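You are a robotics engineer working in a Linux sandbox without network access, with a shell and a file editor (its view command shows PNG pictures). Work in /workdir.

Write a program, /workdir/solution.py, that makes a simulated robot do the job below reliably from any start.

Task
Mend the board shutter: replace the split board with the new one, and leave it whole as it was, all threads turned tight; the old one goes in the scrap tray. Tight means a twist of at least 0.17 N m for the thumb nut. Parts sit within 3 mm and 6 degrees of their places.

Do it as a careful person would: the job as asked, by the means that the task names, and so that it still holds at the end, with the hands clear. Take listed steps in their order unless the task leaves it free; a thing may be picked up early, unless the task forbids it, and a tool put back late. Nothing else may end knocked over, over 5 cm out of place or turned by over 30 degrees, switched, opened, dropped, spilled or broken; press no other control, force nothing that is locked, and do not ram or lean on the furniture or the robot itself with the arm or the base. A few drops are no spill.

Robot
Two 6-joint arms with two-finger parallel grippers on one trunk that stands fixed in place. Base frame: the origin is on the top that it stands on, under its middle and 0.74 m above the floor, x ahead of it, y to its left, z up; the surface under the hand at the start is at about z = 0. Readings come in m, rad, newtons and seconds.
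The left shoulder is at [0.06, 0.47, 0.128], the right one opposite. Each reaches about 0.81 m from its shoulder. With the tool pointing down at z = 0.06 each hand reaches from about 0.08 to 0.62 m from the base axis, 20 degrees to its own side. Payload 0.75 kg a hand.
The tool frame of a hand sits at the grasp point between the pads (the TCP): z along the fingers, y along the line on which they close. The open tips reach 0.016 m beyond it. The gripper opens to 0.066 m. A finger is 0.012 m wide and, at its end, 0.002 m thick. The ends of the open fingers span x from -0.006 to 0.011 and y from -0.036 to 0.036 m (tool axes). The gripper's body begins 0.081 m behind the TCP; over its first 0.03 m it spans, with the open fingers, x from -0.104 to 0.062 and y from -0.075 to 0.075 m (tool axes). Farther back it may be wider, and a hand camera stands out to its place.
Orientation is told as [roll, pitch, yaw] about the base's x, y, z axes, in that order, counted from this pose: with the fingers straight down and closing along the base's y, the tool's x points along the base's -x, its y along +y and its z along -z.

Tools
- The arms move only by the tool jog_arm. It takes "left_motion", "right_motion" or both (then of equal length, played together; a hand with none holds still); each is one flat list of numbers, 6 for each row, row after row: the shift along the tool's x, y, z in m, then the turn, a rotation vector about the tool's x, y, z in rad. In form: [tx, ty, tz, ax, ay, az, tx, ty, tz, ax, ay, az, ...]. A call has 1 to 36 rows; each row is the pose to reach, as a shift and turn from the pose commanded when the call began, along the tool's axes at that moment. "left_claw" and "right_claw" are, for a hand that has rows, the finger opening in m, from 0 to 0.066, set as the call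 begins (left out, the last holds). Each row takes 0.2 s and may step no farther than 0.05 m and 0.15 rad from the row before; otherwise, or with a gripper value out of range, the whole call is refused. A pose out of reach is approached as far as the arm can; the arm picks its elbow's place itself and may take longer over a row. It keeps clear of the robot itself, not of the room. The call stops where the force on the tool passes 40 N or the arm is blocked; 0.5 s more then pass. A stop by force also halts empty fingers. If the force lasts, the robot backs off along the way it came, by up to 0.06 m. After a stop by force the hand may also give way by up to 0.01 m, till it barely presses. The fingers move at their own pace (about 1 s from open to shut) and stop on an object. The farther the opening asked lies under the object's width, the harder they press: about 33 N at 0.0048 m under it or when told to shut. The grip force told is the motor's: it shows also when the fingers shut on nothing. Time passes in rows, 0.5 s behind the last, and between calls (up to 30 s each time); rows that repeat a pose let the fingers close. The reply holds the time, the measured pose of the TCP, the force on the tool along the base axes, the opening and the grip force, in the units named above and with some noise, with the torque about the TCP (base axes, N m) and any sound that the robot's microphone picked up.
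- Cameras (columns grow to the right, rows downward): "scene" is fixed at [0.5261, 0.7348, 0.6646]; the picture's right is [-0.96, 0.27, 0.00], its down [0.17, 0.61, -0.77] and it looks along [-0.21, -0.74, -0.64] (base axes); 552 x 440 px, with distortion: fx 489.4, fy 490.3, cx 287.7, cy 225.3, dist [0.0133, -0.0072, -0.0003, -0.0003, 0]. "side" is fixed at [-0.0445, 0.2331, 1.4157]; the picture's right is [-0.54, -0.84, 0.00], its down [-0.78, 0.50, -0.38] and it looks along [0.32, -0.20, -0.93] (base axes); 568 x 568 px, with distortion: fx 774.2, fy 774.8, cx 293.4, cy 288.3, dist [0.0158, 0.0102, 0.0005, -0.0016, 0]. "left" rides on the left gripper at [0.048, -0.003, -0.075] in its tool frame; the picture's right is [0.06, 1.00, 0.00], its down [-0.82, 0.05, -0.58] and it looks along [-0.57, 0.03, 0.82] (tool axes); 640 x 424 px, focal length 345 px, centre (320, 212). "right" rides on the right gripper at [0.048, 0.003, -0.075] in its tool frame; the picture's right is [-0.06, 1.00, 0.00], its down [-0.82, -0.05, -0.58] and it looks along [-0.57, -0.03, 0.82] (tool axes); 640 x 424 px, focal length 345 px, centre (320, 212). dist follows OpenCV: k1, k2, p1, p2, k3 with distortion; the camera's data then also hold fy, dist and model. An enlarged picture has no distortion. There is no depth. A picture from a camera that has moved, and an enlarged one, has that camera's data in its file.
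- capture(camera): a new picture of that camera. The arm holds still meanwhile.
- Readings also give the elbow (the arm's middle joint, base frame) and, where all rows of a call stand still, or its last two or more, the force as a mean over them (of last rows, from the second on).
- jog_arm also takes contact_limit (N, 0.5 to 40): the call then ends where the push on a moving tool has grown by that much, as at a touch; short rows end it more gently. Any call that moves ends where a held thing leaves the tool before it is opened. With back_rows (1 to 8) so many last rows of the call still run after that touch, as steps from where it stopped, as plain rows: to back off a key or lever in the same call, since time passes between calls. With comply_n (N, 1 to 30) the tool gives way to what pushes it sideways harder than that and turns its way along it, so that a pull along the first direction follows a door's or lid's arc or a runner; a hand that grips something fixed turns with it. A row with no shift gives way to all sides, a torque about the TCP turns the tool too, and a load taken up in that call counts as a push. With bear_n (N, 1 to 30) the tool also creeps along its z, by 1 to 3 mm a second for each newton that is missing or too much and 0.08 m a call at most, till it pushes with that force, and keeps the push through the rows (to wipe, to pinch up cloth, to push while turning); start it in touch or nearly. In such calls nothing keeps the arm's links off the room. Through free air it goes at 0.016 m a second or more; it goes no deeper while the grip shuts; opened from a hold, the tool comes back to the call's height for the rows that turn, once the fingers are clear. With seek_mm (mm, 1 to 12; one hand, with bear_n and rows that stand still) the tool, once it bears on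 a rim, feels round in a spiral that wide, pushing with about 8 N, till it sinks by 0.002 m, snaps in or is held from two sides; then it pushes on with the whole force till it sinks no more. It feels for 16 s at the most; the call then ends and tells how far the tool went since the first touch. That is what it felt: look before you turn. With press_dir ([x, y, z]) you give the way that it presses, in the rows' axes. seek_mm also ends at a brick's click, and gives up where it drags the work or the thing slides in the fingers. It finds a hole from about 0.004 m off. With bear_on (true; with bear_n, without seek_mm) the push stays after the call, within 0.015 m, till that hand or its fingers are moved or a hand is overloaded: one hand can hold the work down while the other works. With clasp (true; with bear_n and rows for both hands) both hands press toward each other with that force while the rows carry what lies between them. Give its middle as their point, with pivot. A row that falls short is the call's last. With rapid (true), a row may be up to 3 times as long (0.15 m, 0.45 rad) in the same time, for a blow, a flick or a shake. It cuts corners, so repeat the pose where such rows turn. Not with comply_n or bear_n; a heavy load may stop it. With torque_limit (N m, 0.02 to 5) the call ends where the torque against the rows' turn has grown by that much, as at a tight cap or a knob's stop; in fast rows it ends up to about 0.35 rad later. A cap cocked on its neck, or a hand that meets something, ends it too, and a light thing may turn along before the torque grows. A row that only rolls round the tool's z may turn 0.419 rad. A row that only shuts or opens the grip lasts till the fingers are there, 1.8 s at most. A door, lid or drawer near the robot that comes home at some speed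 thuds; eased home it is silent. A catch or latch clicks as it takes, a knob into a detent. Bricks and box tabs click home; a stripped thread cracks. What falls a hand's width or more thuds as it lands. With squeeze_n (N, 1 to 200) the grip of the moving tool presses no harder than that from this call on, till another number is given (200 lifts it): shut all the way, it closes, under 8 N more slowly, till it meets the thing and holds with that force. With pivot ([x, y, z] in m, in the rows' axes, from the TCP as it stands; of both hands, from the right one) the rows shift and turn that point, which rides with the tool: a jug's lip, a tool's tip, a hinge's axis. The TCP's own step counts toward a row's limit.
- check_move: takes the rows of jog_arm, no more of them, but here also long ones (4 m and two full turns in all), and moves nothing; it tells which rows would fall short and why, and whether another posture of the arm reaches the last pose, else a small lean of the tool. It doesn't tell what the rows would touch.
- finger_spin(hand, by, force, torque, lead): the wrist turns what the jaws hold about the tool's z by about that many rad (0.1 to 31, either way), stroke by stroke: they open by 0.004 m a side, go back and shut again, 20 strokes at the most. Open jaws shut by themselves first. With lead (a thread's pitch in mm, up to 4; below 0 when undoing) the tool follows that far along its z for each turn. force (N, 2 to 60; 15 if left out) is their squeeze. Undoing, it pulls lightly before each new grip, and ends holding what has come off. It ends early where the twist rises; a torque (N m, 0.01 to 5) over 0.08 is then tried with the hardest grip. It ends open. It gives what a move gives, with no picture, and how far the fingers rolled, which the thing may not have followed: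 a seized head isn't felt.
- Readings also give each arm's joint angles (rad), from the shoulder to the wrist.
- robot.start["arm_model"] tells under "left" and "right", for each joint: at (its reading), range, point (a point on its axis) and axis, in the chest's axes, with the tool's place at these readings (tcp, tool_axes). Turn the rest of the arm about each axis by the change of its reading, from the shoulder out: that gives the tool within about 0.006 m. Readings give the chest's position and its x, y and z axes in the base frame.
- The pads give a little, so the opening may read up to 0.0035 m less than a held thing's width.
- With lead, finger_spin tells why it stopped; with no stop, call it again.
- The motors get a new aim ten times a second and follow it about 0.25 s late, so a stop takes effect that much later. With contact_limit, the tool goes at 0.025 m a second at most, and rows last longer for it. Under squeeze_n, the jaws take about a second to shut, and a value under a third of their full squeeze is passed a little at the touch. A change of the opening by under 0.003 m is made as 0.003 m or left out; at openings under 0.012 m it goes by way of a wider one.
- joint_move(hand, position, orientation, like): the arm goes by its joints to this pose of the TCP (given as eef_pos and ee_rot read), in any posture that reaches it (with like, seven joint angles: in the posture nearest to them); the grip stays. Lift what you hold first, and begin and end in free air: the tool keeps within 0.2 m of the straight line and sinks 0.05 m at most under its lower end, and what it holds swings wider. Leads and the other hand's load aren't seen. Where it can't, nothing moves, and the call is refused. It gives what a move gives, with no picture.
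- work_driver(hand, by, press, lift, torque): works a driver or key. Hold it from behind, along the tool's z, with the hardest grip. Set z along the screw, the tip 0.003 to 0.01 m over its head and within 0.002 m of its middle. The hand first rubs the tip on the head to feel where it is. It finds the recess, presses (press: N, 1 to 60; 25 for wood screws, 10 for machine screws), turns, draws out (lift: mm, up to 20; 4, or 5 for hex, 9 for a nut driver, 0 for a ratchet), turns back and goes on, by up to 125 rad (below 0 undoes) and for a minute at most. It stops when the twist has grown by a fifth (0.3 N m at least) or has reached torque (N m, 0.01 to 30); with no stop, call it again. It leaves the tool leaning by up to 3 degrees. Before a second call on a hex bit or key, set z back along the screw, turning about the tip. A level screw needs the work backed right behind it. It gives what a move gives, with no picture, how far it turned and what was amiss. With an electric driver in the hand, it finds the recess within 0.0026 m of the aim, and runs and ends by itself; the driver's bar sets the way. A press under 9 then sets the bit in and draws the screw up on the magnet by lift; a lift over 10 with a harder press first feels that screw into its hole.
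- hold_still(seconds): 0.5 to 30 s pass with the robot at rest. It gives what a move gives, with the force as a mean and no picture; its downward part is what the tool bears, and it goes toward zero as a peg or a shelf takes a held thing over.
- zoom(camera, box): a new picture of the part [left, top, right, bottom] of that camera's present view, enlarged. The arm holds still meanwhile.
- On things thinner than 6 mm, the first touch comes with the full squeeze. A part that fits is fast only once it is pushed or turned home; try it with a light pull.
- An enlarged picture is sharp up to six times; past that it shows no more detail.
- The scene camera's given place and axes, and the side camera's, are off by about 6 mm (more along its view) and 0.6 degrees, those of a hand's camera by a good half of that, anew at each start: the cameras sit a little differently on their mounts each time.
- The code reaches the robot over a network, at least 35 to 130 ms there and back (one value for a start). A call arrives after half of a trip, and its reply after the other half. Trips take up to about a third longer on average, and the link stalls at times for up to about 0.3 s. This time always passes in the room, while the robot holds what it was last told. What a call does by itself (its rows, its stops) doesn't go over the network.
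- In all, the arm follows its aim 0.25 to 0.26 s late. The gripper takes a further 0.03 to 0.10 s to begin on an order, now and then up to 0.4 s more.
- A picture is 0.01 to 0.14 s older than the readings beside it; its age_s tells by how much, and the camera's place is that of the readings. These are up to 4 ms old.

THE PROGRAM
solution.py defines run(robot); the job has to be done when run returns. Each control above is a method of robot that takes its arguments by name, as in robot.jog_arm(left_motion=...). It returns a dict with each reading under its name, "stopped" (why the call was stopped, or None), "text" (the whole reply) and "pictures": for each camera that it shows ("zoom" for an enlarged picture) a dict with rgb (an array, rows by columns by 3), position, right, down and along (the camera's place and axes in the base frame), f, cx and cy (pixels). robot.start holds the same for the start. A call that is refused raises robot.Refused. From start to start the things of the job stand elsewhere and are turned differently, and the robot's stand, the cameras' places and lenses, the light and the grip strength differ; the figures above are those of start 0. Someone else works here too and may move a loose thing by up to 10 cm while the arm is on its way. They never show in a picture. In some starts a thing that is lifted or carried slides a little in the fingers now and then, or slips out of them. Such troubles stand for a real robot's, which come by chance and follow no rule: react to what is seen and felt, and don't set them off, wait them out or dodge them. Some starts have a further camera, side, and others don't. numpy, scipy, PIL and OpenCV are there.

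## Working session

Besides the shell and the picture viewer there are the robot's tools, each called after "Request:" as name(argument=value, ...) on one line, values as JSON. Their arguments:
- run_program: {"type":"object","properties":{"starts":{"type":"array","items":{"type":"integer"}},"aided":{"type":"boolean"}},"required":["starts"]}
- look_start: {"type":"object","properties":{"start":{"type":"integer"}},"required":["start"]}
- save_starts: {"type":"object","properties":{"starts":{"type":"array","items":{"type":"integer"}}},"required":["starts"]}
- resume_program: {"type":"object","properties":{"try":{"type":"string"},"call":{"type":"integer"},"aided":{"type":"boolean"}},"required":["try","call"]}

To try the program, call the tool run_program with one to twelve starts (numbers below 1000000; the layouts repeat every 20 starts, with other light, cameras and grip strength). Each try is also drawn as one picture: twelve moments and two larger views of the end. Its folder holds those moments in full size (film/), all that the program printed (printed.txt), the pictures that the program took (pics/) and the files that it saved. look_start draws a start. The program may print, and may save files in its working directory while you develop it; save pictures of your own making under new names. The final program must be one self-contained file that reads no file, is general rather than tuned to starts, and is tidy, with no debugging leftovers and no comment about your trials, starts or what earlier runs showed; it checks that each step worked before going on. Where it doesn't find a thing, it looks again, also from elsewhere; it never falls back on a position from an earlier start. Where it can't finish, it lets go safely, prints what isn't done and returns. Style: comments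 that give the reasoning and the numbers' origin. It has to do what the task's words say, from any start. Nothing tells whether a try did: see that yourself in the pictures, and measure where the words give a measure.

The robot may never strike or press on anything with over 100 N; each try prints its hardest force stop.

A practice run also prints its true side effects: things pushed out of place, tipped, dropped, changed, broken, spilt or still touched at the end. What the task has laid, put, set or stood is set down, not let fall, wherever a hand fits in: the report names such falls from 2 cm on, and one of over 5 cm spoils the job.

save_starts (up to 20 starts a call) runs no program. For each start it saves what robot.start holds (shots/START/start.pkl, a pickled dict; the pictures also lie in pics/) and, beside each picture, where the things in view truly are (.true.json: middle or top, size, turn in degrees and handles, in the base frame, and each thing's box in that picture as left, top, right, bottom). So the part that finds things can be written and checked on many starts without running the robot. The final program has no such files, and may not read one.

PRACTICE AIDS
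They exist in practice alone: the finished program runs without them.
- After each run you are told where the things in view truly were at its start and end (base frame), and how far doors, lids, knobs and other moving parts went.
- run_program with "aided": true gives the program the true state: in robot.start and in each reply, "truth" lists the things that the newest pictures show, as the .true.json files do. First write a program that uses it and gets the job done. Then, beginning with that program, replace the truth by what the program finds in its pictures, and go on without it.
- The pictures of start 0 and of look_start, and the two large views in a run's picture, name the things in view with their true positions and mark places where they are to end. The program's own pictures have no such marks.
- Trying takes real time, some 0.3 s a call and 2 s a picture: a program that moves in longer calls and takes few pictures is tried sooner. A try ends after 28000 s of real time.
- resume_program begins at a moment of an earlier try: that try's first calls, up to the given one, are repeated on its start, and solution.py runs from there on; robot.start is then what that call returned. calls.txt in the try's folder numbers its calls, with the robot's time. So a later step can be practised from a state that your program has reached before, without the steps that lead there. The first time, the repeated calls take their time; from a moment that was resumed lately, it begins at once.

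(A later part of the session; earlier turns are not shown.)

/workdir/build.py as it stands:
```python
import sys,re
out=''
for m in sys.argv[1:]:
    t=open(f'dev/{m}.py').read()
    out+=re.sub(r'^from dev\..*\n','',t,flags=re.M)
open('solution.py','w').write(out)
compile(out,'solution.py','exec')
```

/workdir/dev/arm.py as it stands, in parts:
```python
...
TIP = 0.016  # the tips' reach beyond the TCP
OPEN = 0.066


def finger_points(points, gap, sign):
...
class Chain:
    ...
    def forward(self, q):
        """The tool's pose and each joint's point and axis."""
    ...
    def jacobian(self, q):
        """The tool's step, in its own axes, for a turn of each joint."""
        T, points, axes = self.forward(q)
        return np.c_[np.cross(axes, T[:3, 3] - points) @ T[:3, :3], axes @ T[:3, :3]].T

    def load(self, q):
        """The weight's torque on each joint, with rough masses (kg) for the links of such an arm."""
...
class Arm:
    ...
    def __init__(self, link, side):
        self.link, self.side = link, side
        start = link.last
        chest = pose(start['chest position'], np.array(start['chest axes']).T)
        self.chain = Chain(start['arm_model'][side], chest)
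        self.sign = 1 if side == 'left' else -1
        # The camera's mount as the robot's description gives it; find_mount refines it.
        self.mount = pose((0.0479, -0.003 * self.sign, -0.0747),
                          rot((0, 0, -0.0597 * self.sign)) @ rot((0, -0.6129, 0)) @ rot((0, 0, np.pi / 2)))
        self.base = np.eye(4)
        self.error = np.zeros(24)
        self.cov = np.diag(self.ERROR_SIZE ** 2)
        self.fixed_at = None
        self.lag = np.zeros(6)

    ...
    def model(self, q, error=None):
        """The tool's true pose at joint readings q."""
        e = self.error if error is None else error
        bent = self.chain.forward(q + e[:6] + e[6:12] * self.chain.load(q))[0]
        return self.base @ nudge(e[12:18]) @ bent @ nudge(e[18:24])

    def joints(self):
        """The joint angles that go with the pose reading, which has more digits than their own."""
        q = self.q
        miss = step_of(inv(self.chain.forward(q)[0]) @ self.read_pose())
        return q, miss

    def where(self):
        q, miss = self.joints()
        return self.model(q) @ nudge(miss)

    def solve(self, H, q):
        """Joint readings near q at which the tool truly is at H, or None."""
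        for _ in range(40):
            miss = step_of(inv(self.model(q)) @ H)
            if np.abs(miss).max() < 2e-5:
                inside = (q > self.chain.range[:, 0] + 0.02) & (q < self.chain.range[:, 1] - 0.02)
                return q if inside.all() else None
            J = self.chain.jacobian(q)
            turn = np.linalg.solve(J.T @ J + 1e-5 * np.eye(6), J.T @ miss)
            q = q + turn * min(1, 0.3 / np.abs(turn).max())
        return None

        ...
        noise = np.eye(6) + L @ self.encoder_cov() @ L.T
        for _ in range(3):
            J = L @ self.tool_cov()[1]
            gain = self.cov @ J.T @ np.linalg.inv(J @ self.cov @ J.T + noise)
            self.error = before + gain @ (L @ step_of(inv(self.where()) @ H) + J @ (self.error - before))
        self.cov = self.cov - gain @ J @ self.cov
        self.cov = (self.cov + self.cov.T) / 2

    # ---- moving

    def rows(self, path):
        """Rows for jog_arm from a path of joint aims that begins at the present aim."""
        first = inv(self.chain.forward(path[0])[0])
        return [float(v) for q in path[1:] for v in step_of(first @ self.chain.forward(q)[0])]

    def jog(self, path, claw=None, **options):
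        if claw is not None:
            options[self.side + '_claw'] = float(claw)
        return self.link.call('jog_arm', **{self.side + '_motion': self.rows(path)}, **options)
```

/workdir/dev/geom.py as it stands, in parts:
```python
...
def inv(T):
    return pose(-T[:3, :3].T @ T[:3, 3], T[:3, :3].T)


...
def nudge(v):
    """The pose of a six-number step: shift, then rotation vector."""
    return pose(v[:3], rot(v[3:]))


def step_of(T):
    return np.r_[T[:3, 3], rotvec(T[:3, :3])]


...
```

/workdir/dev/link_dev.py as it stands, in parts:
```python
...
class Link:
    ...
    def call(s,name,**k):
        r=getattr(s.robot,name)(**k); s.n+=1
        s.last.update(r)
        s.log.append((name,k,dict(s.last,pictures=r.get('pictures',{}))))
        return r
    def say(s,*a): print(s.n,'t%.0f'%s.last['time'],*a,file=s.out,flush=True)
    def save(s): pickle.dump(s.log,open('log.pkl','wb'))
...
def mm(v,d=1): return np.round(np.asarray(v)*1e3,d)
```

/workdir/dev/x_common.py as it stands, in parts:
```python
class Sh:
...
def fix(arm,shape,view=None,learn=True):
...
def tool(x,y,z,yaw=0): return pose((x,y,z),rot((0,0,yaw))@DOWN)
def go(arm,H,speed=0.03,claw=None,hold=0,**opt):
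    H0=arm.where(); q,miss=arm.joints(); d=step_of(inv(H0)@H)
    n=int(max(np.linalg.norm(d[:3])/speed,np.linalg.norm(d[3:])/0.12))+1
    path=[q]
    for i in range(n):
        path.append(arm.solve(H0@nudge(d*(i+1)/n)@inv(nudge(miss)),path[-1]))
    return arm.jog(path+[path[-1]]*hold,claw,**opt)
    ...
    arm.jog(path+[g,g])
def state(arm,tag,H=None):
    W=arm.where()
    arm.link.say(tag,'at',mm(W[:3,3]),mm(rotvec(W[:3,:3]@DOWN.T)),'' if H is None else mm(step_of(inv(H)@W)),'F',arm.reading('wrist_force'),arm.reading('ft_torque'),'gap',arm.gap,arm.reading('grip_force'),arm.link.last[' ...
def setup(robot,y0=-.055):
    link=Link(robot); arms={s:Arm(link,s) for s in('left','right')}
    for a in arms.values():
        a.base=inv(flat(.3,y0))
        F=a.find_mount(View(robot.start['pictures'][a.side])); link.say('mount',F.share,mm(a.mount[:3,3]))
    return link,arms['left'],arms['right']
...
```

View /workdir/v/m.png

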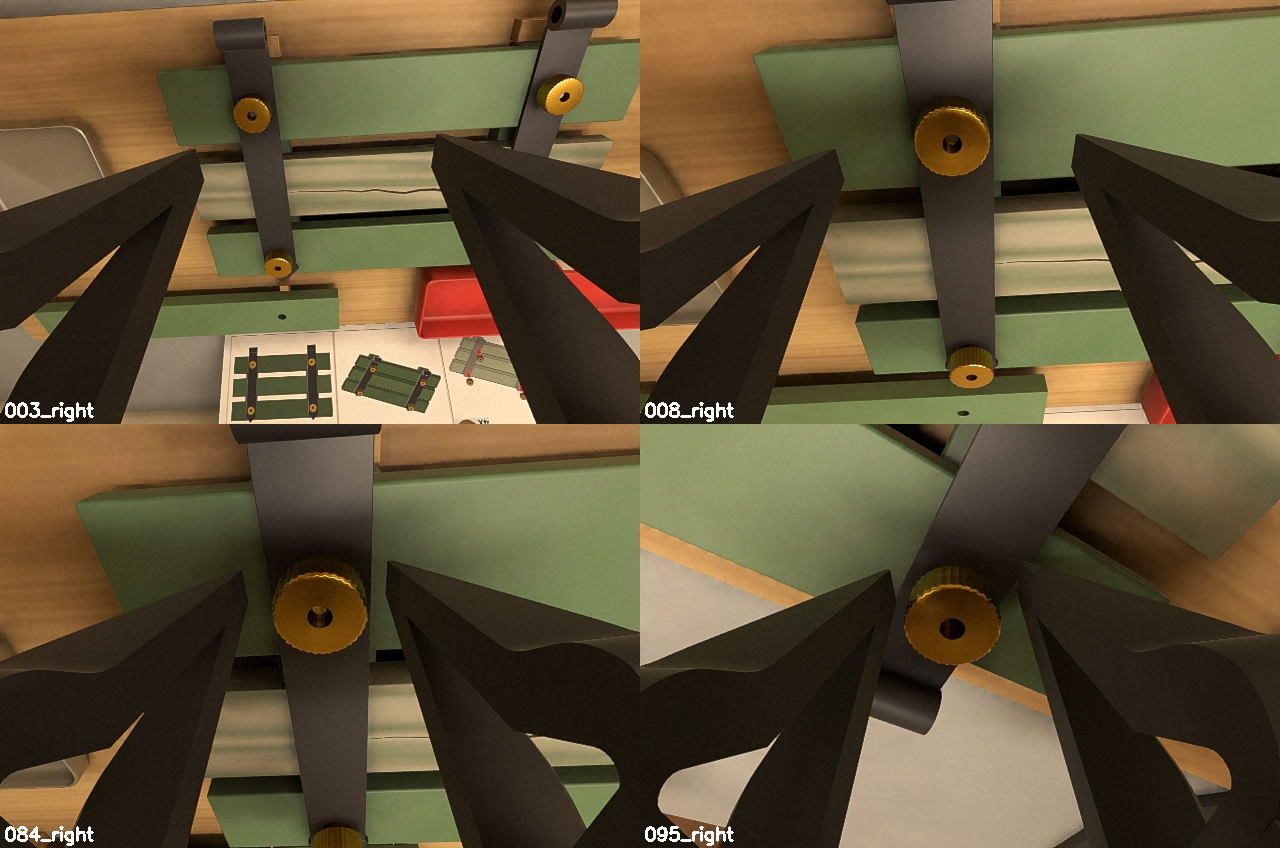

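```bash
cd /workdir; cat > /tmp/a.py <<'E'
import pickle,numpy as np
from dev.arm import *
np.set_printoptions(suppress=True,linewidth=200)
log=pickle.load(open('runs/003_start0/log.pkl','rb'))
print(type(log[0]),len(log))
for i,e in enumerate(log[70:121],70):
    n,k,r=e
    m=np.array(k.get('right_motion',[0]*6)).reshape(-1,6)
    q=np.array(r['right_joint angles'])[[0,1,3,4,5,6]] if 'right_joint angles' in r else None
    print(i,n,len(m),np.round(m[-1]*1e3,1),{a:b for a,b in k.items() if 'motion' not in a},'%.1f'%r['time'],np.round(q*1e3),np.round(np.array(r['right_eef_pos'])*1e3,1))
print(log[0][2]['arm_model']['right'])
E
python3 - < /tmp/a.py
```

```text
<class 'tuple'> 230
70 jog_arm 1 [1. 0. 0. 0. 0. 0.] {'tag': 'ax0 -1', 'cmd': {'left': (array([0.25, 0.33, 0.25]), array([[-1.,  0.,  0.],
       [ 0.,  1.,  0.],
       [ 0.,  0., -1.]])), 'right': (array([ 0.233, -0.16 ,  0.1  ]), array([[-1.,  0.,  0.],
       [ 0.,  1.,  0.],
       [ 0.,  0., -1.]]))}} 53.4 [1065.   77. 1918.   -3. 1150. 1063.] [ 232.8 -159.5   99.3]
71 jog_arm 1 [1. 0. 0. 0. 0. 0.] {'tag': 'ax0 -1', 'cmd': {'left': (array([0.25, 0.33, 0.25]), array([[-1.,  0.,  0.],
       [ 0.,  1.,  0.],
       [ 0.,  0., -1.]])), 'right': (array([ 0.232, -0.16 ,  0.1  ]), array([[-1.,  0.,  0.],
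       [ 0.,  1.,  0.],
       [ 0.,  0., -1.]]))}} 54.1 [1065.   77. 1918.   -3. 1147. 1063.] [ 233.  -159.1   99.3]
72 jog_arm 1 [1. 0. 0. 0. 0. 0.] {'tag': 'ax0 -1', 'cmd': {'left': (array([0.25, 0.33, 0.25]), array([[-1.,  0.,  0.],
       [ 0.,  1.,  0.],
       [ 0.,  0., -1.]])), 'right': (array([ 0.231, -0.16 ,  0.1  ]), array([[-1.,  0.,  0.],
       [ 0.,  1.,  0.],
       [ 0.,  0., -1.]]))}} 54.9 [1065.   77. 1918.   -3. 1147. 1063.] [ 233.  -159.1   99.3]
73 jog_arm 1 [1. 0. 0. 0. 0. 0.] {'tag': 'ax0 -1', 'cmd': {'left': (array([0.25, 0.33, 0.25]), array([[-1.,  0.,  0.],
       [ 0.,  1.,  0.],
       [ 0.,  0., -1.]])), 'right': (array([ 0.23, -0.16,  0.1 ]), array([[-1.,  0.,  0.],
       [ 0.,  1.,  0.],
       [ 0.,  0., -1.]]))}} 55.6 [1065.   77. 1923.   -3. 1145. 1065.] [ 232.1 -160.    98.1]
74 jog_arm 1 [1. 0. 0. 0. 0. 0.] {'tag': 'ax0 -1', 'cmd': {'left': (array([0.25, 0.33, 0.25]), array([[-1.,  0.,  0.],
       [ 0.,  1.,  0.],
       [ 0.,  0., -1.]])), 'right': (array([ 0.229, -0.16 ,  0.1  ]), array([[-1.,  0.,  0.],
       [ 0.,  1.,  0.],
       [ 0.,  0., -1.]]))}} 56.4 [1066.   77. 1925.   -3. 1145. 1066.] [ 231.6 -160.1   97.6]
75 jog_arm 1 [1. 0. 0. 0. 0. 0.] {'tag': 'ax0 -1', 'cmd': {'left': (array([0.25, 0.33, 0.25]), array([[-1.,  0.,  0.],
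       [ 0.,  1.,  0.],
       [ 0.,  0., -1.]])), 'right': (array([ 0.228, -0.16 ,  0.1  ]), array([[-1.,  0.,  0.],
       [ 0.,  1.,  0.],
       [ 0.,  0., -1.]]))}} 57.2 [1066.   77. 1925.   -3. 1145. 1068.] [ 231.5 -160.1   97.6]
76 jog_arm 1 [1. 0. 0. 0. 0. 0.] {'tag': 'ax0 -1', 'cmd': {'left': (array([0.25, 0.33, 0.25]), array([[-1.,  0.,  0.],
       [ 0.,  1.,  0.],
       [ 0.,  0., -1.]])), 'right': (array([ 0.227, -0.16 ,  0.1  ]), array([[-1.,  0.,  0.],
       [ 0.,  1.,  0.],
       [ 0.,  0., -1.]]))}} 58.0 [1072.   75. 1929.   -3. 1143. 1072.] [ 229.6 -159.8   97.2]
77 jog_arm 1 [0. 1. 0. 0. 0. 0.] {'tag': 'ax1 1', 'cmd': {'left': (array([0.25, 0.33, 0.25]), array([[-1.,  0.,  0.],
       [ 0.,  1.,  0.],
       [ 0.,  0., -1.]])), 'right': (array([ 0.227, -0.159,  0.1  ]), array([[-1.,  0.,  0.],
       [ 0.,  1.,  0.],
       [ 0.,  0., -1.]]))}} 58.8 [1072.   75. 1929.   -3. 1143. 1072.] [ 229.6 -159.8   97.2]
78 jog_arm 1 [0. 1. 0. 0. 0. 0.] {'tag': 'ax1 1', 'cmd': {'left': (array([0.25, 0.33, 0.25]), array([[-1.,  0.,  0.],
       [ 0.,  1.,  0.],
       [ 0.,  0., -1.]])), 'right': (array([ 0.227, -0.158,  0.1  ]), array([[-1.,  0.,  0.],
       [ 0.,  1.,  0.],
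       [ 0.,  0., -1.]]))}} 59.5 [1072.   75. 1929.   -3. 1143. 1073.] [ 229.3 -159.8   97.3]
79 jog_arm 1 [0. 1. 0. 0. 0. 0.] {'tag': 'ax1 1', 'cmd': {'left': (array([0.25, 0.33, 0.25]), array([[-1.,  0.,  0.],
       [ 0.,  1.,  0.],
       [ 0.,  0., -1.]])), 'right': (array([ 0.227, -0.157,  0.1  ]), array([[-1.,  0.,  0.],
       [ 0.,  1.,  0.],
       [ 0.,  0., -1.]]))}} 60.3 [1077.   75. 1929.   -3. 1145. 1077.] [ 227.8 -159.4   97.5]
80 jog_arm 1 [0. 1. 0. 0. 0. 0.] {'tag': 'ax1 1', 'cmd': {'left': (array([0.25, 0.33, 0.25]), array([[-1.,  0.,  0.],
       [ 0.,  1.,  0.],
       [ 0.,  0., -1.]])), 'right': (array([ 0.227, -0.156,  0.1  ]), array([[-1.,  0.,  0.],
       [ 0.,  1.,  0.],
       [ 0.,  0., -1.]]))}} 61.0 [1077.   75. 1927.   -3. 1145. 1077.] [ 227.8 -159.3   97.6]
81 jog_arm 1 [0. 1. 0. 0. 0. 0.] {'tag': 'ax1 1', 'cmd': {'left': (array([0.25, 0.33, 0.25]), array([[-1.,  0.,  0.],
       [ 0.,  1.,  0.],
       [ 0.,  0., -1.]])), 'right': (array([ 0.227, -0.155,  0.1  ]), array([[-1.,  0.,  0.],
       [ 0.,  1.,  0.],
       [ 0.,  0., -1.]]))}} 61.8 [1077.   75. 1923.   -3. 1147. 1077.] [ 228.2 -158.3   98.6]
82 jog_arm 1 [ 0. -1.  0.  0.  0.  0.] {'tag': 'ax1 -1', 'cmd': {'left': (array([0.25, 0.33, 0.25]), array([[-1.,  0.,  0.],
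       [ 0.,  1.,  0.],
       [ 0.,  0., -1.]])), 'right': (array([ 0.227, -0.156,  0.1  ]), array([[-1.,  0.,  0.],
       [ 0.,  1.,  0.],
       [ 0.,  0., -1.]]))}} 62.5 [1077.   75. 1923.   -3. 1147. 1077.] [ 228.2 -158.    98.7]
83 jog_arm 1 [ 0. -1.  0.  0.  0.  0.] {'tag': 'ax1 -1', 'cmd': {'left': (array([0.25, 0.33, 0.25]), array([[-1.,  0.,  0.],
       [ 0.,  1.,  0.],
       [ 0.,  0., -1.]])), 'right': (array([ 0.227, -0.157,  0.1  ]), array([[-1.,  0.,  0.],
       [ 0.,  1.,  0.],
       [ 0.,  0., -1.]]))}} 63.3 [1079.   75. 1923.   -3. 1147. 1077.] [ 228.2 -158.    98.7]
84 jog_arm 1 [ 0. -1.  0.  0.  0.  0.] {'tag': 'ax1 -1', 'cmd': {'left': (array([0.25, 0.33, 0.25]), array([[-1.,  0.,  0.],
       [ 0.,  1.,  0.],
       [ 0.,  0., -1.]])), 'right': (array([ 0.227, -0.158,  0.1  ]), array([[-1.,  0.,  0.],
       [ 0.,  1.,  0.],
       [ 0.,  0., -1.]]))}} 64.0 [1079.   75. 1923.   -3. 1145. 1077.] [ 228.3 -157.9   98.7]
85 jog_arm 1 [ 0. -1.  0.  0.  0.  0.] {'tag': 'ax1 -1', 'cmd': {'left': (array([0.25, 0.33, 0.25]), array([[-1.,  0.,  0.],
       [ 0.,  1.,  0.],
       [ 0.,  0., -1.]])), 'right': (array([ 0.227, -0.159,  0.1  ]), array([[-1.,  0.,  0.],
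       [ 0.,  1.,  0.],
       [ 0.,  0., -1.]]))}} 64.8 [1079.   75. 1923.   -3. 1145. 1079.] [ 228.3 -157.8   98.7]
86 jog_arm 1 [ 0. -1.  0.  0.  0.  0.] {'tag': 'ax1 -1', 'cmd': {'left': (array([0.25, 0.33, 0.25]), array([[-1.,  0.,  0.],
       [ 0.,  1.,  0.],
       [ 0.,  0., -1.]])), 'right': (array([ 0.227, -0.16 ,  0.1  ]), array([[-1.,  0.,  0.],
       [ 0.,  1.,  0.],
       [ 0.,  0., -1.]]))}} 65.5 [1079.   75. 1927.   -3. 1143. 1079.] [ 228.  -158.5   97.7]
87 jog_arm 1 [ 0. -1.  0.  0.  0.  0.] {'tag': 'ax1 -1', 'cmd': {'left': (array([0.25, 0.33, 0.25]), array([[-1.,  0.,  0.],
       [ 0.,  1.,  0.],
       [ 0.,  0., -1.]])), 'right': (array([ 0.227, -0.161,  0.1  ]), array([[-1.,  0.,  0.],
       [ 0.,  1.,  0.],
       [ 0.,  0., -1.]]))}} 66.4 [1079.   75. 1929.   -3. 1143. 1079.] [ 227.6 -159.3   97.3]
88 jog_arm 1 [ 0. -1.  0.  0.  0.  0.] {'tag': 'ax1 -1', 'cmd': {'left': (array([0.25, 0.33, 0.25]), array([[-1.,  0.,  0.],
       [ 0.,  1.,  0.],
       [ 0.,  0., -1.]])), 'right': (array([ 0.227, -0.162,  0.1  ]), array([[-1.,  0.,  0.],
       [ 0.,  1.,  0.],
       [ 0.,  0., -1.]]))}} 67.2 [1079.   72. 1930.   -3. 1143. 1079.] [ 227.5 -159.6   97.9]
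89 jog_arm 1 [ 0.  0. -1.  0.  0.  0.] {'tag': 'ax2 1', 'cmd': {'left': (array([0.25, 0.33, 0.25]), array([[-1.,  0.,  0.],
       [ 0.,  1.,  0.],
       [ 0.,  0., -1.]])), 'right': (array([ 0.227, -0.162,  0.101]), array([[-1.,  0.,  0.],
       [ 0.,  1.,  0.],
       [ 0.,  0., -1.]]))}} 67.9 [1079.   70. 1932.   -3. 1143. 1079.] [ 227.4 -159.8   98.4]
90 jog_arm 1 [ 0.  0. -1.  0.  0.  0.] {'tag': 'ax2 1', 'cmd': {'left': (array([0.25, 0.33, 0.25]), array([[-1.,  0.,  0.],
       [ 0.,  1.,  0.],
       [ 0.,  0., -1.]])), 'right': (array([ 0.227, -0.162,  0.102]), array([[-1.,  0.,  0.],
       [ 0.,  1.,  0.],
       [ 0.,  0., -1.]]))}} 68.7 [1079.   68. 1932.   -3. 1143. 1079.] [ 227.4 -160.1   98.8]
91 jog_arm 1 [ 0.  0. -1.  0.  0.  0.] {'tag': 'ax2 1', 'cmd': {'left': (array([0.25, 0.33, 0.25]), array([[-1.,  0.,  0.],
       [ 0.,  1.,  0.],
       [ 0.,  0., -1.]])), 'right': (array([ 0.227, -0.162,  0.103]), array([[-1.,  0.,  0.],
       [ 0.,  1.,  0.],
       [ 0.,  0., -1.]]))}} 69.4 [1079.   66. 1932.   -3. 1148. 1077.] [ 226.8 -160.9   99.3]
92 jog_arm 1 [ 0.  0. -1.  0.  0.  0.] {'tag': 'ax2 1', 'cmd': {'left': (array([0.25, 0.33, 0.25]), array([[-1.,  0.,  0.],
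       [ 0.,  1.,  0.],
       [ 0.,  0., -1.]])), 'right': (array([ 0.227, -0.162,  0.104]), array([[-1.,  0.,  0.],
       [ 0.,  1.,  0.],
       [ 0.,  0., -1.]]))}} 70.2 [1079.   65. 1932.   -3. 1150. 1077.] [ 226.7 -161.1   99.8]
93 jog_arm 1 [ 0.  0. -1.  0.  0.  0.] {'tag': 'ax2 1', 'cmd': {'left': (array([0.25, 0.33, 0.25]), array([[-1.,  0.,  0.],
       [ 0.,  1.,  0.],
       [ 0.,  0., -1.]])), 'right': (array([ 0.227, -0.162,  0.105]), array([[-1.,  0.,  0.],
       [ 0.,  1.,  0.],
       [ 0.,  0., -1.]]))}} 70.9 [1079.   61. 1932.   -3. 1154. 1077.] [ 226.5 -161.8  101.1]
94 jog_arm 1 [0. 0. 1. 0. 0. 0.] {'tag': 'ax2 -1', 'cmd': {'left': (array([0.25, 0.33, 0.25]), array([[-1.,  0.,  0.],
       [ 0.,  1.,  0.],
       [ 0.,  0., -1.]])), 'right': (array([ 0.227, -0.162,  0.104]), array([[-1.,  0.,  0.],
       [ 0.,  1.,  0.],
       [ 0.,  0., -1.]]))}} 71.7 [1079.   61. 1932.   -3. 1154. 1077.] [ 226.5 -161.8  101.1]
95 jog_arm 1 [0. 0. 1. 0. 0. 0.] {'tag': 'ax2 -1', 'cmd': {'left': (array([0.25, 0.33, 0.25]), array([[-1.,  0.,  0.],
       [ 0.,  1.,  0.],
       [ 0.,  0., -1.]])), 'right': (array([ 0.227, -0.162,  0.103]), array([[-1.,  0.,  0.],
       [ 0.,  1.,  0.],
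       [ 0.,  0., -1.]]))}} 72.4 [1077.   61. 1932.   -3. 1152. 1077.] [ 226.7 -161.5  101.2]
96 jog_arm 1 [0. 0. 1. 0. 0. 0.] {'tag': 'ax2 -1', 'cmd': {'left': (array([0.25, 0.33, 0.25]), array([[-1.,  0.,  0.],
       [ 0.,  1.,  0.],
       [ 0.,  0., -1.]])), 'right': (array([ 0.227, -0.162,  0.102]), array([[-1.,  0.,  0.],
       [ 0.,  1.,  0.],
       [ 0.,  0., -1.]]))}} 73.2 [1077.   61. 1932.   -3. 1152. 1077.] [ 226.7 -161.5  101.2]
97 jog_arm 1 [0. 0. 1. 0. 0. 0.] {'tag': 'ax2 -1', 'cmd': {'left': (array([0.25, 0.33, 0.25]), array([[-1.,  0.,  0.],
       [ 0.,  1.,  0.],
       [ 0.,  0., -1.]])), 'right': (array([ 0.227, -0.162,  0.101]), array([[-1.,  0.,  0.],
       [ 0.,  1.,  0.],
       [ 0.,  0., -1.]]))}} 73.9 [1077.   61. 1932.   -3. 1147. 1077.] [ 227.3 -160.6  101. ]
98 jog_arm 1 [0. 0. 1. 0. 0. 0.] {'tag': 'ax2 -1', 'cmd': {'left': (array([0.25, 0.33, 0.25]), array([[-1.,  0.,  0.],
       [ 0.,  1.,  0.],
       [ 0.,  0., -1.]])), 'right': (array([ 0.227, -0.162,  0.1  ]), array([[-1.,  0.,  0.],
       [ 0.,  1.,  0.],
       [ 0.,  0., -1.]]))}} 74.7 [1077.   61. 1934.   -3. 1143. 1077.] [ 227.6 -160.1  100.9]
99 jog_arm 1 [0. 0. 1. 0. 0. 0.] {'tag': 'ax2 -1', 'cmd': {'left': (array([0.25, 0.33, 0.25]), array([[-1.,  0.,  0.],
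       [ 0.,  1.,  0.],
       [ 0.,  0., -1.]])), 'right': (array([ 0.227, -0.162,  0.099]), array([[-1.,  0.,  0.],
       [ 0.,  1.,  0.],
       [ 0.,  0., -1.]]))}} 75.4 [1077.   61. 1936.   -3. 1140. 1077.] [ 227.5 -160.1  100.3]
100 jog_arm 1 [0. 0. 1. 0. 0. 0.] {'tag': 'ax2 -1', 'cmd': {'left': (array([0.25, 0.33, 0.25]), array([[-1.,  0.,  0.],
       [ 0.,  1.,  0.],
       [ 0.,  0., -1.]])), 'right': (array([ 0.227, -0.162,  0.098]), array([[-1.,  0.,  0.],
       [ 0.,  1.,  0.],
       [ 0.,  0., -1.]]))}} 76.2 [1077.   61. 1937.   -3. 1136. 1077.] [ 227.5 -160.1   99.9]
101 hold_still 1 [0. 0. 0. 0. 0. 0.] {'seconds': 1.0, 'tag': '', 'cmd': {'left': (array([0.25, 0.33, 0.25]), array([[-1.,  0.,  0.],
       [ 0.,  1.,  0.],
       [ 0.,  0., -1.]])), 'right': (array([ 0.227, -0.162,  0.098]), array([[-1.,  0.,  0.],
       [ 0.,  1.,  0.],
       [ 0.,  0., -1.]]))}} 77.7 [1077.   61. 1937.   -3. 1136. 1075.] [ 227.6 -160.4   99.8]
102 hold_still 1 [0. 0. 0. 0. 0. 0.] {'seconds': 1.0, 'tag': '', 'cmd': {'left': (array([0.25, 0.33, 0.25]), array([[-1.,  0.,  0.],
       [ 0.,  1.,  0.],
       [ 0.,  0., -1.]])), 'right': (array([ 0.227, -0.162,  0.098]), array([[-1.,  0.,  0.],
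       [ 0.,  1.,  0.],
       [ 0.,  0., -1.]]))}} 79.3 [1077.   61. 1939.   -3. 1136. 1075.] [ 227.5 -160.6   99.6]
103 hold_still 1 [0. 0. 0. 0. 0. 0.] {'seconds': 1.0, 'tag': '', 'cmd': {'left': (array([0.25, 0.33, 0.25]), array([[-1.,  0.,  0.],
       [ 0.,  1.,  0.],
       [ 0.,  0., -1.]])), 'right': (array([ 0.227, -0.162,  0.098]), array([[-1.,  0.,  0.],
       [ 0.,  1.,  0.],
       [ 0.,  0., -1.]]))}} 80.8 [1077.   61. 1939.   -3. 1136. 1075.] [ 227.5 -160.7   99.4]
104 hold_still 1 [0. 0. 0. 0. 0. 0.] {'seconds': 1.0, 'tag': '', 'cmd': {'left': (array([0.25, 0.33, 0.25]), array([[-1.,  0.,  0.],
       [ 0.,  1.,  0.],
       [ 0.,  0., -1.]])), 'right': (array([ 0.227, -0.162,  0.098]), array([[-1.,  0.,  0.],
       [ 0.,  1.,  0.],
       [ 0.,  0., -1.]]))}} 82.4 [1077.   61. 1939.   -3. 1136. 1075.] [ 227.4 -160.9   99.3]
105 jog_arm 6 [0. 0. 0. 0. 0. 0.] {'right_claw': 0.045, 'tag': '', 'cmd': {'left': (array([0.25, 0.33, 0.25]), array([[-1.,  0.,  0.],
       [ 0.,  1.,  0.],
       [ 0.,  0., -1.]])), 'right': (array([ 0.227, -0.162,  0.098]), array([[-1.,  0.,  0.],
       [ 0.,  1.,  0.],
       [ 0.,  0., -1.]]))}} 84.5 [1077.   61. 1941.    0. 1134. 1073.] [ 226.8 -160.7   98.7]
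106 capture 1 [0. 0. 0. 0. 0. 0.] {'camera': 'right', 'tag': 'gap', 'cmd': {'left': (array([0.25, 0.33, 0.25]), array([[-1.,  0.,  0.],
       [ 0.,  1.,  0.],
       [ 0.,  0., -1.]])), 'right': (array([ 0.227, -0.162,  0.098]), array([[-1.,  0.,  0.],
       [ 0.,  1.,  0.],
       [ 0.,  0., -1.]]))}} 84.5 [1077.   61. 1941.    0. 1134. 1073.] [ 226.8 -160.7   98.7]
107 jog_arm 6 [0. 0. 0. 0. 0. 0.] {'right_claw': 0.03, 'tag': '', 'cmd': {'left': (array([0.25, 0.33, 0.25]), array([[-1.,  0.,  0.],
       [ 0.,  1.,  0.],
       [ 0.,  0., -1.]])), 'right': (array([ 0.227, -0.162,  0.098]), array([[-1.,  0.,  0.],
       [ 0.,  1.,  0.],
       [ 0.,  0., -1.]]))}} 86.5 [1077.   61. 1944.   -3. 1131. 1073.] [ 227.4 -161.2   98.2]
108 capture 1 [0. 0. 0. 0. 0. 0.] {'camera': 'right', 'tag': 'gap', 'cmd': {'left': (array([0.25, 0.33, 0.25]), array([[-1.,  0.,  0.],
       [ 0.,  1.,  0.],
       [ 0.,  0., -1.]])), 'right': (array([ 0.227, -0.162,  0.098]), array([[-1.,  0.,  0.],
       [ 0.,  1.,  0.],
       [ 0.,  0., -1.]]))}} 86.5 [1077.   61. 1944.   -3. 1131. 1073.] [ 227.4 -161.2   98.2]
109 jog_arm 6 [0. 0. 0. 0. 0. 0.] {'right_claw': 0.024, 'tag': '', 'cmd': {'left': (array([0.25, 0.33, 0.25]), array([[-1.,  0.,  0.],
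       [ 0.,  1.,  0.],
       [ 0.,  0., -1.]])), 'right': (array([ 0.227, -0.162,  0.098]), array([[-1.,  0.,  0.],
       [ 0.,  1.,  0.],
       [ 0.,  0., -1.]]))}} 88.5 [1077.   61. 1944.   -2. 1131. 1072.] [ 226.9 -161.1   98.2]
110 capture 1 [0. 0. 0. 0. 0. 0.] {'camera': 'right', 'tag': 'gap', 'cmd': {'left': (array([0.25, 0.33, 0.25]), array([[-1.,  0.,  0.],
       [ 0.,  1.,  0.],
       [ 0.,  0., -1.]])), 'right': (array([ 0.227, -0.162,  0.098]), array([[-1.,  0.,  0.],
       [ 0.,  1.,  0.],
       [ 0.,  0., -1.]]))}} 88.5 [1077.   61. 1944.   -2. 1131. 1072.] [ 226.9 -161.1   98.2]
111 jog_arm 6 [0. 0. 0. 0. 0. 0.] {'right_claw': 0.0, 'tag': '', 'cmd': {'left': (array([0.25, 0.33, 0.25]), array([[-1.,  0.,  0.],
       [ 0.,  1.,  0.],
       [ 0.,  0., -1.]])), 'right': (array([ 0.227, -0.162,  0.098]), array([[-1.,  0.,  0.],
       [ 0.,  1.,  0.],
       [ 0.,  0., -1.]]))}} 90.8 [1077.   61. 1944.   -2. 1138. 1073.] [ 226.3 -162.4   98.1]
112 capture 1 [0. 0. 0. 0. 0. 0.] {'camera': 'right', 'tag': 'gap', 'cmd': {'left': (array([0.25, 0.33, 0.25]), array([[-1.,  0.,  0.],
       [ 0.,  1.,  0.],
       [ 0.,  0., -1.]])), 'right': (array([ 0.227, -0.162,  0.098]), array([[-1.,  0.,  0.],
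       [ 0.,  1.,  0.],
       [ 0.,  0., -1.]]))}} 90.8 [1077.   61. 1944.   -2. 1138. 1073.] [ 226.3 -162.4   98.1]
113 jog_arm 6 [0. 0. 0. 0. 0. 0.] {'right_claw': 0.066, 'tag': '', 'cmd': {'left': (array([0.25, 0.33, 0.25]), array([[-1.,  0.,  0.],
       [ 0.,  1.,  0.],
       [ 0.,  0., -1.]])), 'right': (array([ 0.227, -0.162,  0.098]), array([[-1.,  0.,  0.],
       [ 0.,  1.,  0.],
       [ 0.,  0., -1.]]))}} 93.3 [1077.   61. 1944.   -2. 1138. 1073.] [ 226.5 -162.6   98.1]
114 capture 1 [0. 0. 0. 0. 0. 0.] {'camera': 'right', 'tag': 'gap', 'cmd': {'left': (array([0.25, 0.33, 0.25]), array([[-1.,  0.,  0.],
       [ 0.,  1.,  0.],
       [ 0.,  0., -1.]])), 'right': (array([ 0.227, -0.162,  0.098]), array([[-1.,  0.,  0.],
       [ 0.,  1.,  0.],
       [ 0.,  0., -1.]]))}} 93.3 [1077.   61. 1944.   -2. 1138. 1073.] [ 226.5 -162.6   98.1]
115 jog_arm 9 [ -23. -188. -152.    0.    0.    0.] {'tag': '', 'cmd': {'left': (array([0.25, 0.33, 0.25]), array([[-1.,  0.,  0.],
       [ 0.,  1.,  0.],
       [ 0.,  0., -1.]])), 'right': (array([ 0.25, -0.35,  0.25]), array([[-1.,  0.,  0.],
       [ 0.,  1.,  0.],
       [ 0.,  0., -1.]]))}} 95.8 [ 562. -445. 1948.    3. 1644.  562.] [ 248.3 -350.7  245.1]
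116 jog_arm 1 [0. 0. 0. 0. 0. 0.] {'tag': '', 'cmd': {'left': (array([0.2 , 0.05, 0.26]), array([[-1.,  0.,  0.],
       [ 0.,  1.,  0.],
       [ 0.,  0., -1.]])), 'right': (array([ 0.25, -0.35,  0.25]), array([[-1.,  0.,  0.],
       [ 0.,  1.,  0.],
       [ 0.,  0., -1.]]))}} 98.3 [ 560. -447. 1946.    5. 1648.  560.] [ 248.2 -350.7  245.9]
117 capture 1 [0. 0. 0. 0. 0. 0.] {'camera': 'left', 'tag': '', 'cmd': {'left': (array([0.2 , 0.05, 0.26]), array([[-1.,  0.,  0.],
       [ 0.,  1.,  0.],
       [ 0.,  0., -1.]])), 'right': (array([ 0.25, -0.35,  0.25]), array([[-1.,  0.,  0.],
       [ 0.,  1.,  0.],
       [ 0.,  0., -1.]]))}} 98.3 [ 560. -447. 1946.    5. 1648.  560.] [ 248.2 -350.7  245.9]
118 jog_arm 1 [0. 0. 0. 0. 0. 0.] {'tag': '', 'cmd': {'left': (array([ 0.2  , -0.055,  0.26 ]), array([[-1.,  0.,  0.],
       [ 0.,  1.,  0.],
       [ 0.,  0., -1.]])), 'right': (array([ 0.25, -0.35,  0.25]), array([[-1.,  0.,  0.],
       [ 0.,  1.,  0.],
       [ 0.,  0., -1.]]))}} 99.6 [ 560. -447. 1944.    5. 1648.  560.] [ 248.3 -350.7  246.2]
119 capture 1 [0. 0. 0. 0. 0. 0.] {'camera': 'left', 'tag': '', 'cmd': {'left': (array([ 0.2  , -0.055,  0.26 ]), array([[-1.,  0.,  0.],
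       [ 0.,  1.,  0.],
       [ 0.,  0., -1.]])), 'right': (array([ 0.25, -0.35,  0.25]), array([[-1.,  0.,  0.],
       [ 0.,  1.,  0.],
       [ 0.,  0., -1.]]))}} 99.6 [ 560. -447. 1944.    5. 1648.  560.] [ 248.3 -350.7  246.2]
120 jog_arm 1 [0. 0. 0. 0. 0. 0.] {'tag': '', 'cmd': {'left': (array([ 0.2  , -0.055,  0.18 ]), array([[-1.,  0.,  0.],
       [ 0.,  1.,  0.],
       [ 0.,  0., -1.]])), 'right': (array([ 0.25, -0.35,  0.25]), array([[-1.,  0.,  0.],
       [ 0.,  1.,  0.],
       [ 0.,  0., -1.]]))}} 100.9 [ 560. -447. 1944.    5. 1648.  560.] [ 248.3 -350.7  246.4]
{'at': [0.85992, 0.037, 0.0, 1.2343, 0.00122, 1.89089, 0.85591], 'range': [[-3.05433, 3.05433], [-1.81514, 1.22173], [0.0, 0.0], [0.03491, 3.10669], [-3.05433, 3.05433], [-1.8326, 2.19911], [-3.05433, 3.05433]], 'point': [[0.06, -0.47, -0.048], [0.06, -0.47, 0.0], [0.06, -0.47, 0.0], [0.1061, -0.4165, 0.2976], [0.2308, -0.2717, 0.3566], [0.2931, -0.1993, 0.3861], [0.2916, -0.2008, 0.2814]], 'axis': [[0.0, 0.0, 1.0], [-0.7578, 0.6525, 0.0], [0.0, 0.0, 0.0], [-0.7578, 0.6525, 0.0], [0.6235, 0.7241, 0.295], [-0.758, 0.6522, 0.0011], [-0.0143, -0.0149, -0.9998]], 'slides': [False, False, False, False, False, False, False], 'tcp': [0.2903, -0.2023, 0.1864], 'tool_axes': [[-0.9999, -0.0034, 0.0136], [-0.0036, 0.9999, -0.0149], [-0.0135, -0.0149, -0.9998]]}
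```

```bash
cd /workdir; python3 - <<'E'
t=open('dev/arm.py').read()
i=t.index('    # ---- moving')
t=t[:i]+'''    # ---- moving

    def jog(self, path, claw=None, touching=False, **options):
        """Play a path of joint aims. Rows count from the last aim, which leads the readings only while the hand
        presses on something; in free air every move ends with the aim amid the friction's dead band."""
        first = inv(self.chain.forward(self.q + self.lead)[0])
        rows = [float(v) for q in path for v in step_of(first @ self.chain.forward(q)[0])]
        if claw is not None:
            options[self.side + '_claw'] = float(claw)
        reply = self.link.call('jog_arm', **{self.side + '_motion': rows}, **options)
        self.lead = path[-1] - self.q if touching and not reply['stopped'] else np.zeros(6)
        return reply

    def measure_friction(self):
        """Swing each joint to and fro in free air: what is missing from its travel is twice its dead band."""
        swing = 0.03 * np.array([1, -1, 1, 1, 1, 1])
        q = self.q
        self.jog([q + swing] * 3, touching=True)
        there = self.q
        self.jog([q - swing / 2] * 3, touching=True)
        self.band = np.clip((1.5 * np.abs(swing) - np.abs(there - self.q)) / 2, 0.002, 0.02)
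        self.jog([q - swing / 2 + np.sign(swing) * self.band])

    def drive(self, goals, **options):
        """Go through these joint readings, each joint's aim led by its friction; the last row lets that lead go."""
        path, last, way = [], self.q, np.zeros(6)
        for q in goals:
            turned = np.abs(q - last) > 0.001
            way = np.where(turned, np.sign(q - last), way)
            last = np.where(turned, q, last)
            path.append(q + way * self.band)
        return self.jog(path + [path[-1]] * 2 + [goals[-1]], **options)

    def line(self, H, stride):
        """Joint readings along the straight way to H, in steps of stride."""
        start, q = self.model(self.q), self.q
        step = step_of(inv(start) @ H)
        n = int(max(np.linalg.norm(step[:3]) / stride, np.linalg.norm(step[3:]) / 0.11)) + 1
        goals = []
        for i in range(n):
            q = self.solve(start @ nudge(step * (i + 1) / n), q)
            if q is None:
                return None
            goals.append(q)
        return goals

    def move(self, H, stride=0.035, **options):
        return self.drive(self.line(H, stride), **options)

    def settle(self, H, allow, tries=10):
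        """Bring the tool to H within allow (a step in base-aligned axes), joint by joint against friction."""
        stuck = np.zeros(6)
        for k in range(tries):
            q = self.q
            here = self.model(q)
            A = np.kron(np.eye(2), here[:3, :3]) / np.array(allow)[:, None]
            miss = A @ step_of(inv(here) @ H)
            self.link.say('   settle', k, np.round(miss, 1), mm(self.solve(H, q) - q))
            if np.abs(miss).max() < 1:
                return True
            J = A @ self.chain.jacobian(q)
            # Of all sets of joints take the smallest that does it: each joint that is moved brings its own scatter.
            best = None
            for pick in PICKS:
                turn = np.zeros(6)
                turn[pick] = np.linalg.lstsq(J[:, pick], miss, rcond=None)[0]
                cost = ((J @ turn - miss) ** 2).sum() + (J[:, pick] ** 2).sum() * 0.0008 ** 2 + 0.05 * pick.sum()
                if best is None or cost < best[0]:
                    best = cost, turn
            turn = best[1]
            way = np.sign(turn)
            aim = q + turn + way * 0.001 * (stuck == way)
            self.jog([aim + way * self.band] * 3 + [aim])
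            self.link.say('        want', mm(turn), 'got', mm(self.q - q))
            stuck = way * (np.abs(self.q - q) < 0.001)
        return False
'''
t=t.replace("self.lag = np.zeros(6)","self.lead = np.zeros(6)\n        self.band = self.BAND")
t=t.replace("OPEN = 0.066\n","OPEN = 0.066\nPICKS = [np.array([n >> j & 1 for j in range(6)], bool) for n in range(1, 64)]\n")
i=t.index('    def joints(self):'); j=t.index('    def solve(')
t=t[:i]+'''    def where(self):
        return self.model(self.q)

'''+t[j:]
open('dev/arm.py','w').write(t)
t=open('dev/x_common.py').read()
i=t.index('def go('); j=t.index('def state(')
t=t[:i]+t[j:]
open('dev/x_common.py','w').write(t)
E
cat > dev/x3.py <<'E'
import time,os
def run(robot):
    link,L,R=setup(robot)
    try:
        link.say(os.getcwd(), os.path.exists('/workdir/runs/004_start0/log.pkl'), os.cpu_count())
        L.move(tool(-.05,.3,.2)); state(L,'park',tool(-.05,.3,.2))
        for i in range(2): L.measure_friction(); link.say('band L',mm(L.band))
        for H in(tool(-.1,-.06,.2),tool(-.08,-.105,.14)):
            R.move(H); fix(R,Sh())
        for i in range(2): R.measure_friction(); link.say('band R',mm(R.band))
        allow=(.0004,.0004,.001,.006,.006,.004)
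        for H in(tool(-.071,-.105,.1),tool(.071,-.105,.1),tool(-.035,-.105,.1),tool(0,-.02,.11,np.pi/2),tool(0,-.02,.09,np.pi/2),tool(0,-.3,.09,0)):
            t=time.time(); R.move(H); state(R,'moved',H); ok=R.settle(H,allow); state(R,'settled %s'%ok,H)
            link.call('hold_still',seconds=4); state(R,'held %.0f'%(time.time()-t),H)
        R.move(tool(.071,-.105,.12)); R.measure_friction(); link.say('band R',mm(R.band))
        R.move(tool(0,-.3,.12)); R.measure_friction(); link.say('band R',mm(R.band))
    finally:
        link.save()
E
python3 build.py geom vision arm link_dev x_common x3
```

```text
(no output)
```

Request:
run_program(starts=[0,1,3,5])

```text
start 0: the program ran to its end; ended at 148 s after 92 calls; force stops 0; side effects: none; picture: runs/005_start0/film.png
truly, at the start (base frame, m): new board middle [0.471, -0.275, 0.031], turned -90.0 degrees; strap hinge middle [0.289, 0.05, 0.053], turned -90.0 degrees; strap hinge middle [0.289, -0.16, 0.053], turned -90.0 degrees; thumb nut middle [0.229, 0.05, 0.056], turned -90.0 degrees; thumb nut middle [0.371, 0.05, 0.056], turned -90.0 degrees; thumb nut middle [0.229, -0.16, 0.056], turned -90.0 degrees; thumb nut middle [0.371, -0.16, 0.056], turned -90.0 degrees; split board middle [0.3, -0.055, 0.037], turned -90.0 degrees; scrap top [0.47, 0.18, 0.016], turned -90.0 degrees; board shutter middle [0.3, -0.055, 0.036], turned -90.0 degrees; repair jig board middle [0.346, -0.055, 0.012], turned -90.0 degrees; scrap tray middle [0.47, 0.18, 0.027], turned -90.0 degrees; nut dish middle [0.3, -0.365, 0.019], turned -90.0 degrees; leaflet middle [0.631, -0.045, 0.133], turned -90.0 degrees
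truly, at the end (base frame, m): new board middle [0.471, -0.275, 0.031], turned -90.0 degrees; strap hinge middle [0.289, 0.05, 0.053], turned -90.0 degrees; strap hinge middle [0.289, -0.16, 0.053], turned -90.0 degrees; thumb nut middle [0.229, 0.05, 0.056], turned -90.0 degrees; thumb nut middle [0.371, 0.05, 0.056], turned -90.0 degrees; thumb nut middle [0.229, -0.16, 0.056], turned -90.0 degrees; thumb nut middle [0.371, -0.16, 0.056], turned -90.0 degrees; split board middle [0.3, -0.055, 0.037], turned -90.0 degrees; scrap top [0.47, 0.18, 0.016], turned -90.0 degrees; nut dish middle [0.3, -0.365, 0.019], turned -90.0 degrees; scrap tray middle [0.47, 0.18, 0.027], turned -90.0 degrees; board shutter middle [0.3, -0.055, 0.036], turned -90.0 degrees; repair jig board middle [0.346, -0.055, 0.012], turned -90.0 degrees; leaflet middle [0.631, -0.045, 0.133], turned -90.0 degrees

start 1: the program ran to its end; ended at 138 s after 81 calls; force stops 0; side effects: none; picture: runs/005_start1/film.png
truly, at the start (base frame, m): new board middle [0.471, -0.275, 0.031], turned -90.0 degrees; strap hinge middle [0.289, 0.05, 0.053], turned -90.0 degrees; strap hinge middle [0.289, -0.16, 0.053], turned -90.0 degrees; thumb nut middle [0.229, 0.05, 0.056], turned -90.0 degrees; thumb nut middle [0.371, 0.05, 0.056], turned -90.0 degrees; thumb nut middle [0.229, -0.16, 0.056], turned -90.0 degrees; thumb nut middle [0.371, -0.16, 0.056], turned -90.0 degrees; split board middle [0.3, -0.055, 0.037], turned -90.0 degrees; scrap top [0.47, 0.18, 0.016], turned -90.0 degrees; board shutter middle [0.3, -0.055, 0.036], turned -90.0 degrees; repair jig board middle [0.346, -0.055, 0.012], turned -90.0 degrees; nut dish middle [0.3, -0.365, 0.019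], turned -90.0 degrees; scrap tray middle [0.47, 0.18, 0.027], turned -90.0 degrees; leaflet middle [0.629, -0.092, 0.133], turned -91.0 degrees
truly, at the end (base frame, m): new board middle [0.471, -0.275, 0.031], turned -90.0 degrees; strap hinge middle [0.289, 0.05, 0.053], turned -90.0 degrees; strap hinge middle [0.289, -0.16, 0.053], turned -90.0 degrees; thumb nut middle [0.229, 0.05, 0.056], turned -90.0 degrees; thumb nut middle [0.371, 0.05, 0.056], turned -90.0 degrees; thumb nut middle [0.229, -0.16, 0.056], turned -90.0 degrees; thumb nut middle [0.371, -0.16, 0.056], turned -90.0 degrees; split board middle [0.3, -0.055, 0.037], turned -90.0 degrees; scrap top [0.47, 0.18, 0.016], turned -90.0 degrees; nut dish middle [0.3, -0.365, 0.019], turned -90.0 degrees; scrap tray middle [0.47, 0.18, 0.027], turned -90.0 degrees; board shutter middle [0.3, -0.055, 0.036], turned -90.0 degrees; repair jig board middle [0.346, -0.055, 0.012], turned -90.0 degrees; leaflet middle [0.629, -0.092, 0.133], turned -91.0 degrees

start 3: the program ran to its end; ended at 140 s after 85 calls; force stops 0; side effects: none; picture: runs/005_start3/film.png
truly, at the start (base frame, m): new board middle [0.471, -0.275, 0.031], turned -90.0 degrees; strap hinge middle [0.289, 0.05, 0.053], turned -90.0 degrees; strap hinge middle [0.289, -0.16, 0.053], turned -90.0 degrees; thumb nut middle [0.229, 0.05, 0.056], turned -90.0 degrees; thumb nut middle [0.371, 0.05, 0.056], turned -90.0 degrees; thumb nut middle [0.229, -0.16, 0.056], turned -90.0 degrees; thumb nut middle [0.371, -0.16, 0.056], turned -90.0 degrees; split board middle [0.3, -0.055, 0.037], turned -90.0 degrees; scrap top [0.47, 0.18, 0.016], turned -90.0 degrees; board shutter middle [0.3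, -0.055, 0.036], turned -90.0 degrees; scrap tray middle [0.47, 0.18, 0.027], turned -90.0 degrees; repair jig board middle [0.346, -0.055, 0.012], turned -90.0 degrees; nut dish middle [0.3, -0.365, 0.019], turned -90.0 degrees; leaflet middle [0.626, -0.055, 0.133], turned -90.0 degrees
truly, at the end (base frame, m): new board middle [0.471, -0.275, 0.031], turned -90.0 degrees; strap hinge middle [0.289, 0.05, 0.053], turned -90.0 degrees; strap hinge middle [0.289, -0.16, 0.053], turned -90.0 degrees; thumb nut middle [0.229, 0.05, 0.056], turned -90.0 degrees; thumb nut middle [0.371, 0.05, 0.056], turned -90.0 degrees; thumb nut middle [0.229, -0.16, 0.056], turned -90.0 degrees; thumb nut middle [0.371, -0.16, 0.056], turned -90.0 degrees; split board middle [0.3, -0.055, 0.037], turned -90.0 degrees; scrap top [0.47, 0.18, 0.016], turned -90.0 degrees; nut dish middle [0.3, -0.365, 0.019], turned -90.0 degrees; scrap tray middle [0.47, 0.18, 0.027], turned -90.0 degrees; board shutter middle [0.3, -0.055, 0.036], turned -90.0 degrees; repair jig board middle [0.346, -0.055, 0.012], turned -90.0 degrees; leaflet middle [0.626, -0.055, 0.133], turned -90.0 degrees

start 5: the program ran to its end; ended at 135 s after 78 calls; force stops 0; side effects: none; picture: runs/005_start5/film.png
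truly, at the start (base frame, m): new board middle [0.471, -0.275, 0.031], turned -90.0 degrees; strap hinge middle [0.289, 0.05, 0.053], turned -90.0 degrees; strap hinge middle [0.289, -0.16, 0.053], turned -90.0 degrees; thumb nut middle [0.229, 0.05, 0.056], turned -90.0 degrees; thumb nut middle [0.371, 0.05, 0.056], turned -90.0 degrees; thumb nut middle [0.229, -0.16, 0.056], turned -90.0 degrees; thumb nut middle [0.371, -0.16, 0.056], turned -90.0 degrees; split board middle [0.3, -0.055, 0.037], turned -90.0 degrees; scrap top [0.47, 0.18, 0.016], turned -90.0 degrees; board shutter middle [0.3, -0.055, 0.036], turned -90.0 degrees; nut dish middle [0.3, -0.365, 0.019], turned -90.0 degrees; scrap tray middle [0.47, 0.18, 0.027], turned -90.0 degrees; repair jig board middle [0.346, -0.055, 0.012], turned -90.0 degrees; leaflet middle [0.626, -0.055, 0.133], turned -90.0 degrees
truly, at the end (base frame, m): new board middle [0.471, -0.275, 0.031], turned -90.0 degrees; strap hinge middle [0.289, 0.05, 0.053], turned -90.0 degrees; strap hinge middle [0.289, -0.16, 0.053], turned -90.0 degrees; thumb nut middle [0.229, 0.05, 0.056], turned -90.0 degrees; thumb nut middle [0.371, 0.05, 0.056], turned -90.0 degrees; thumb nut middle [0.229, -0.16, 0.056], turned -90.0 degrees; thumb nut middle [0.371, -0.16, 0.056], turned -90.0 degrees; split board middle [0.3, -0.055, 0.037], turned -90.0 degrees; scrap top [0.47, 0.18, 0.016], turned -90.0 degrees; nut dish middle [0.3, -0.365, 0.019], turned -90.0 degrees; scrap tray middle [0.47, 0.18, 0.027], turned -90.0 degrees; board shutter middle [0.3, -0.055, 0.036], turned -90.0 degrees; repair jig board middle [0.346, -0.055, 0.012], turned -90.0 degrees; leaflet middle [0.626, -0.055, 0.133], turned -90.0 degrees
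```

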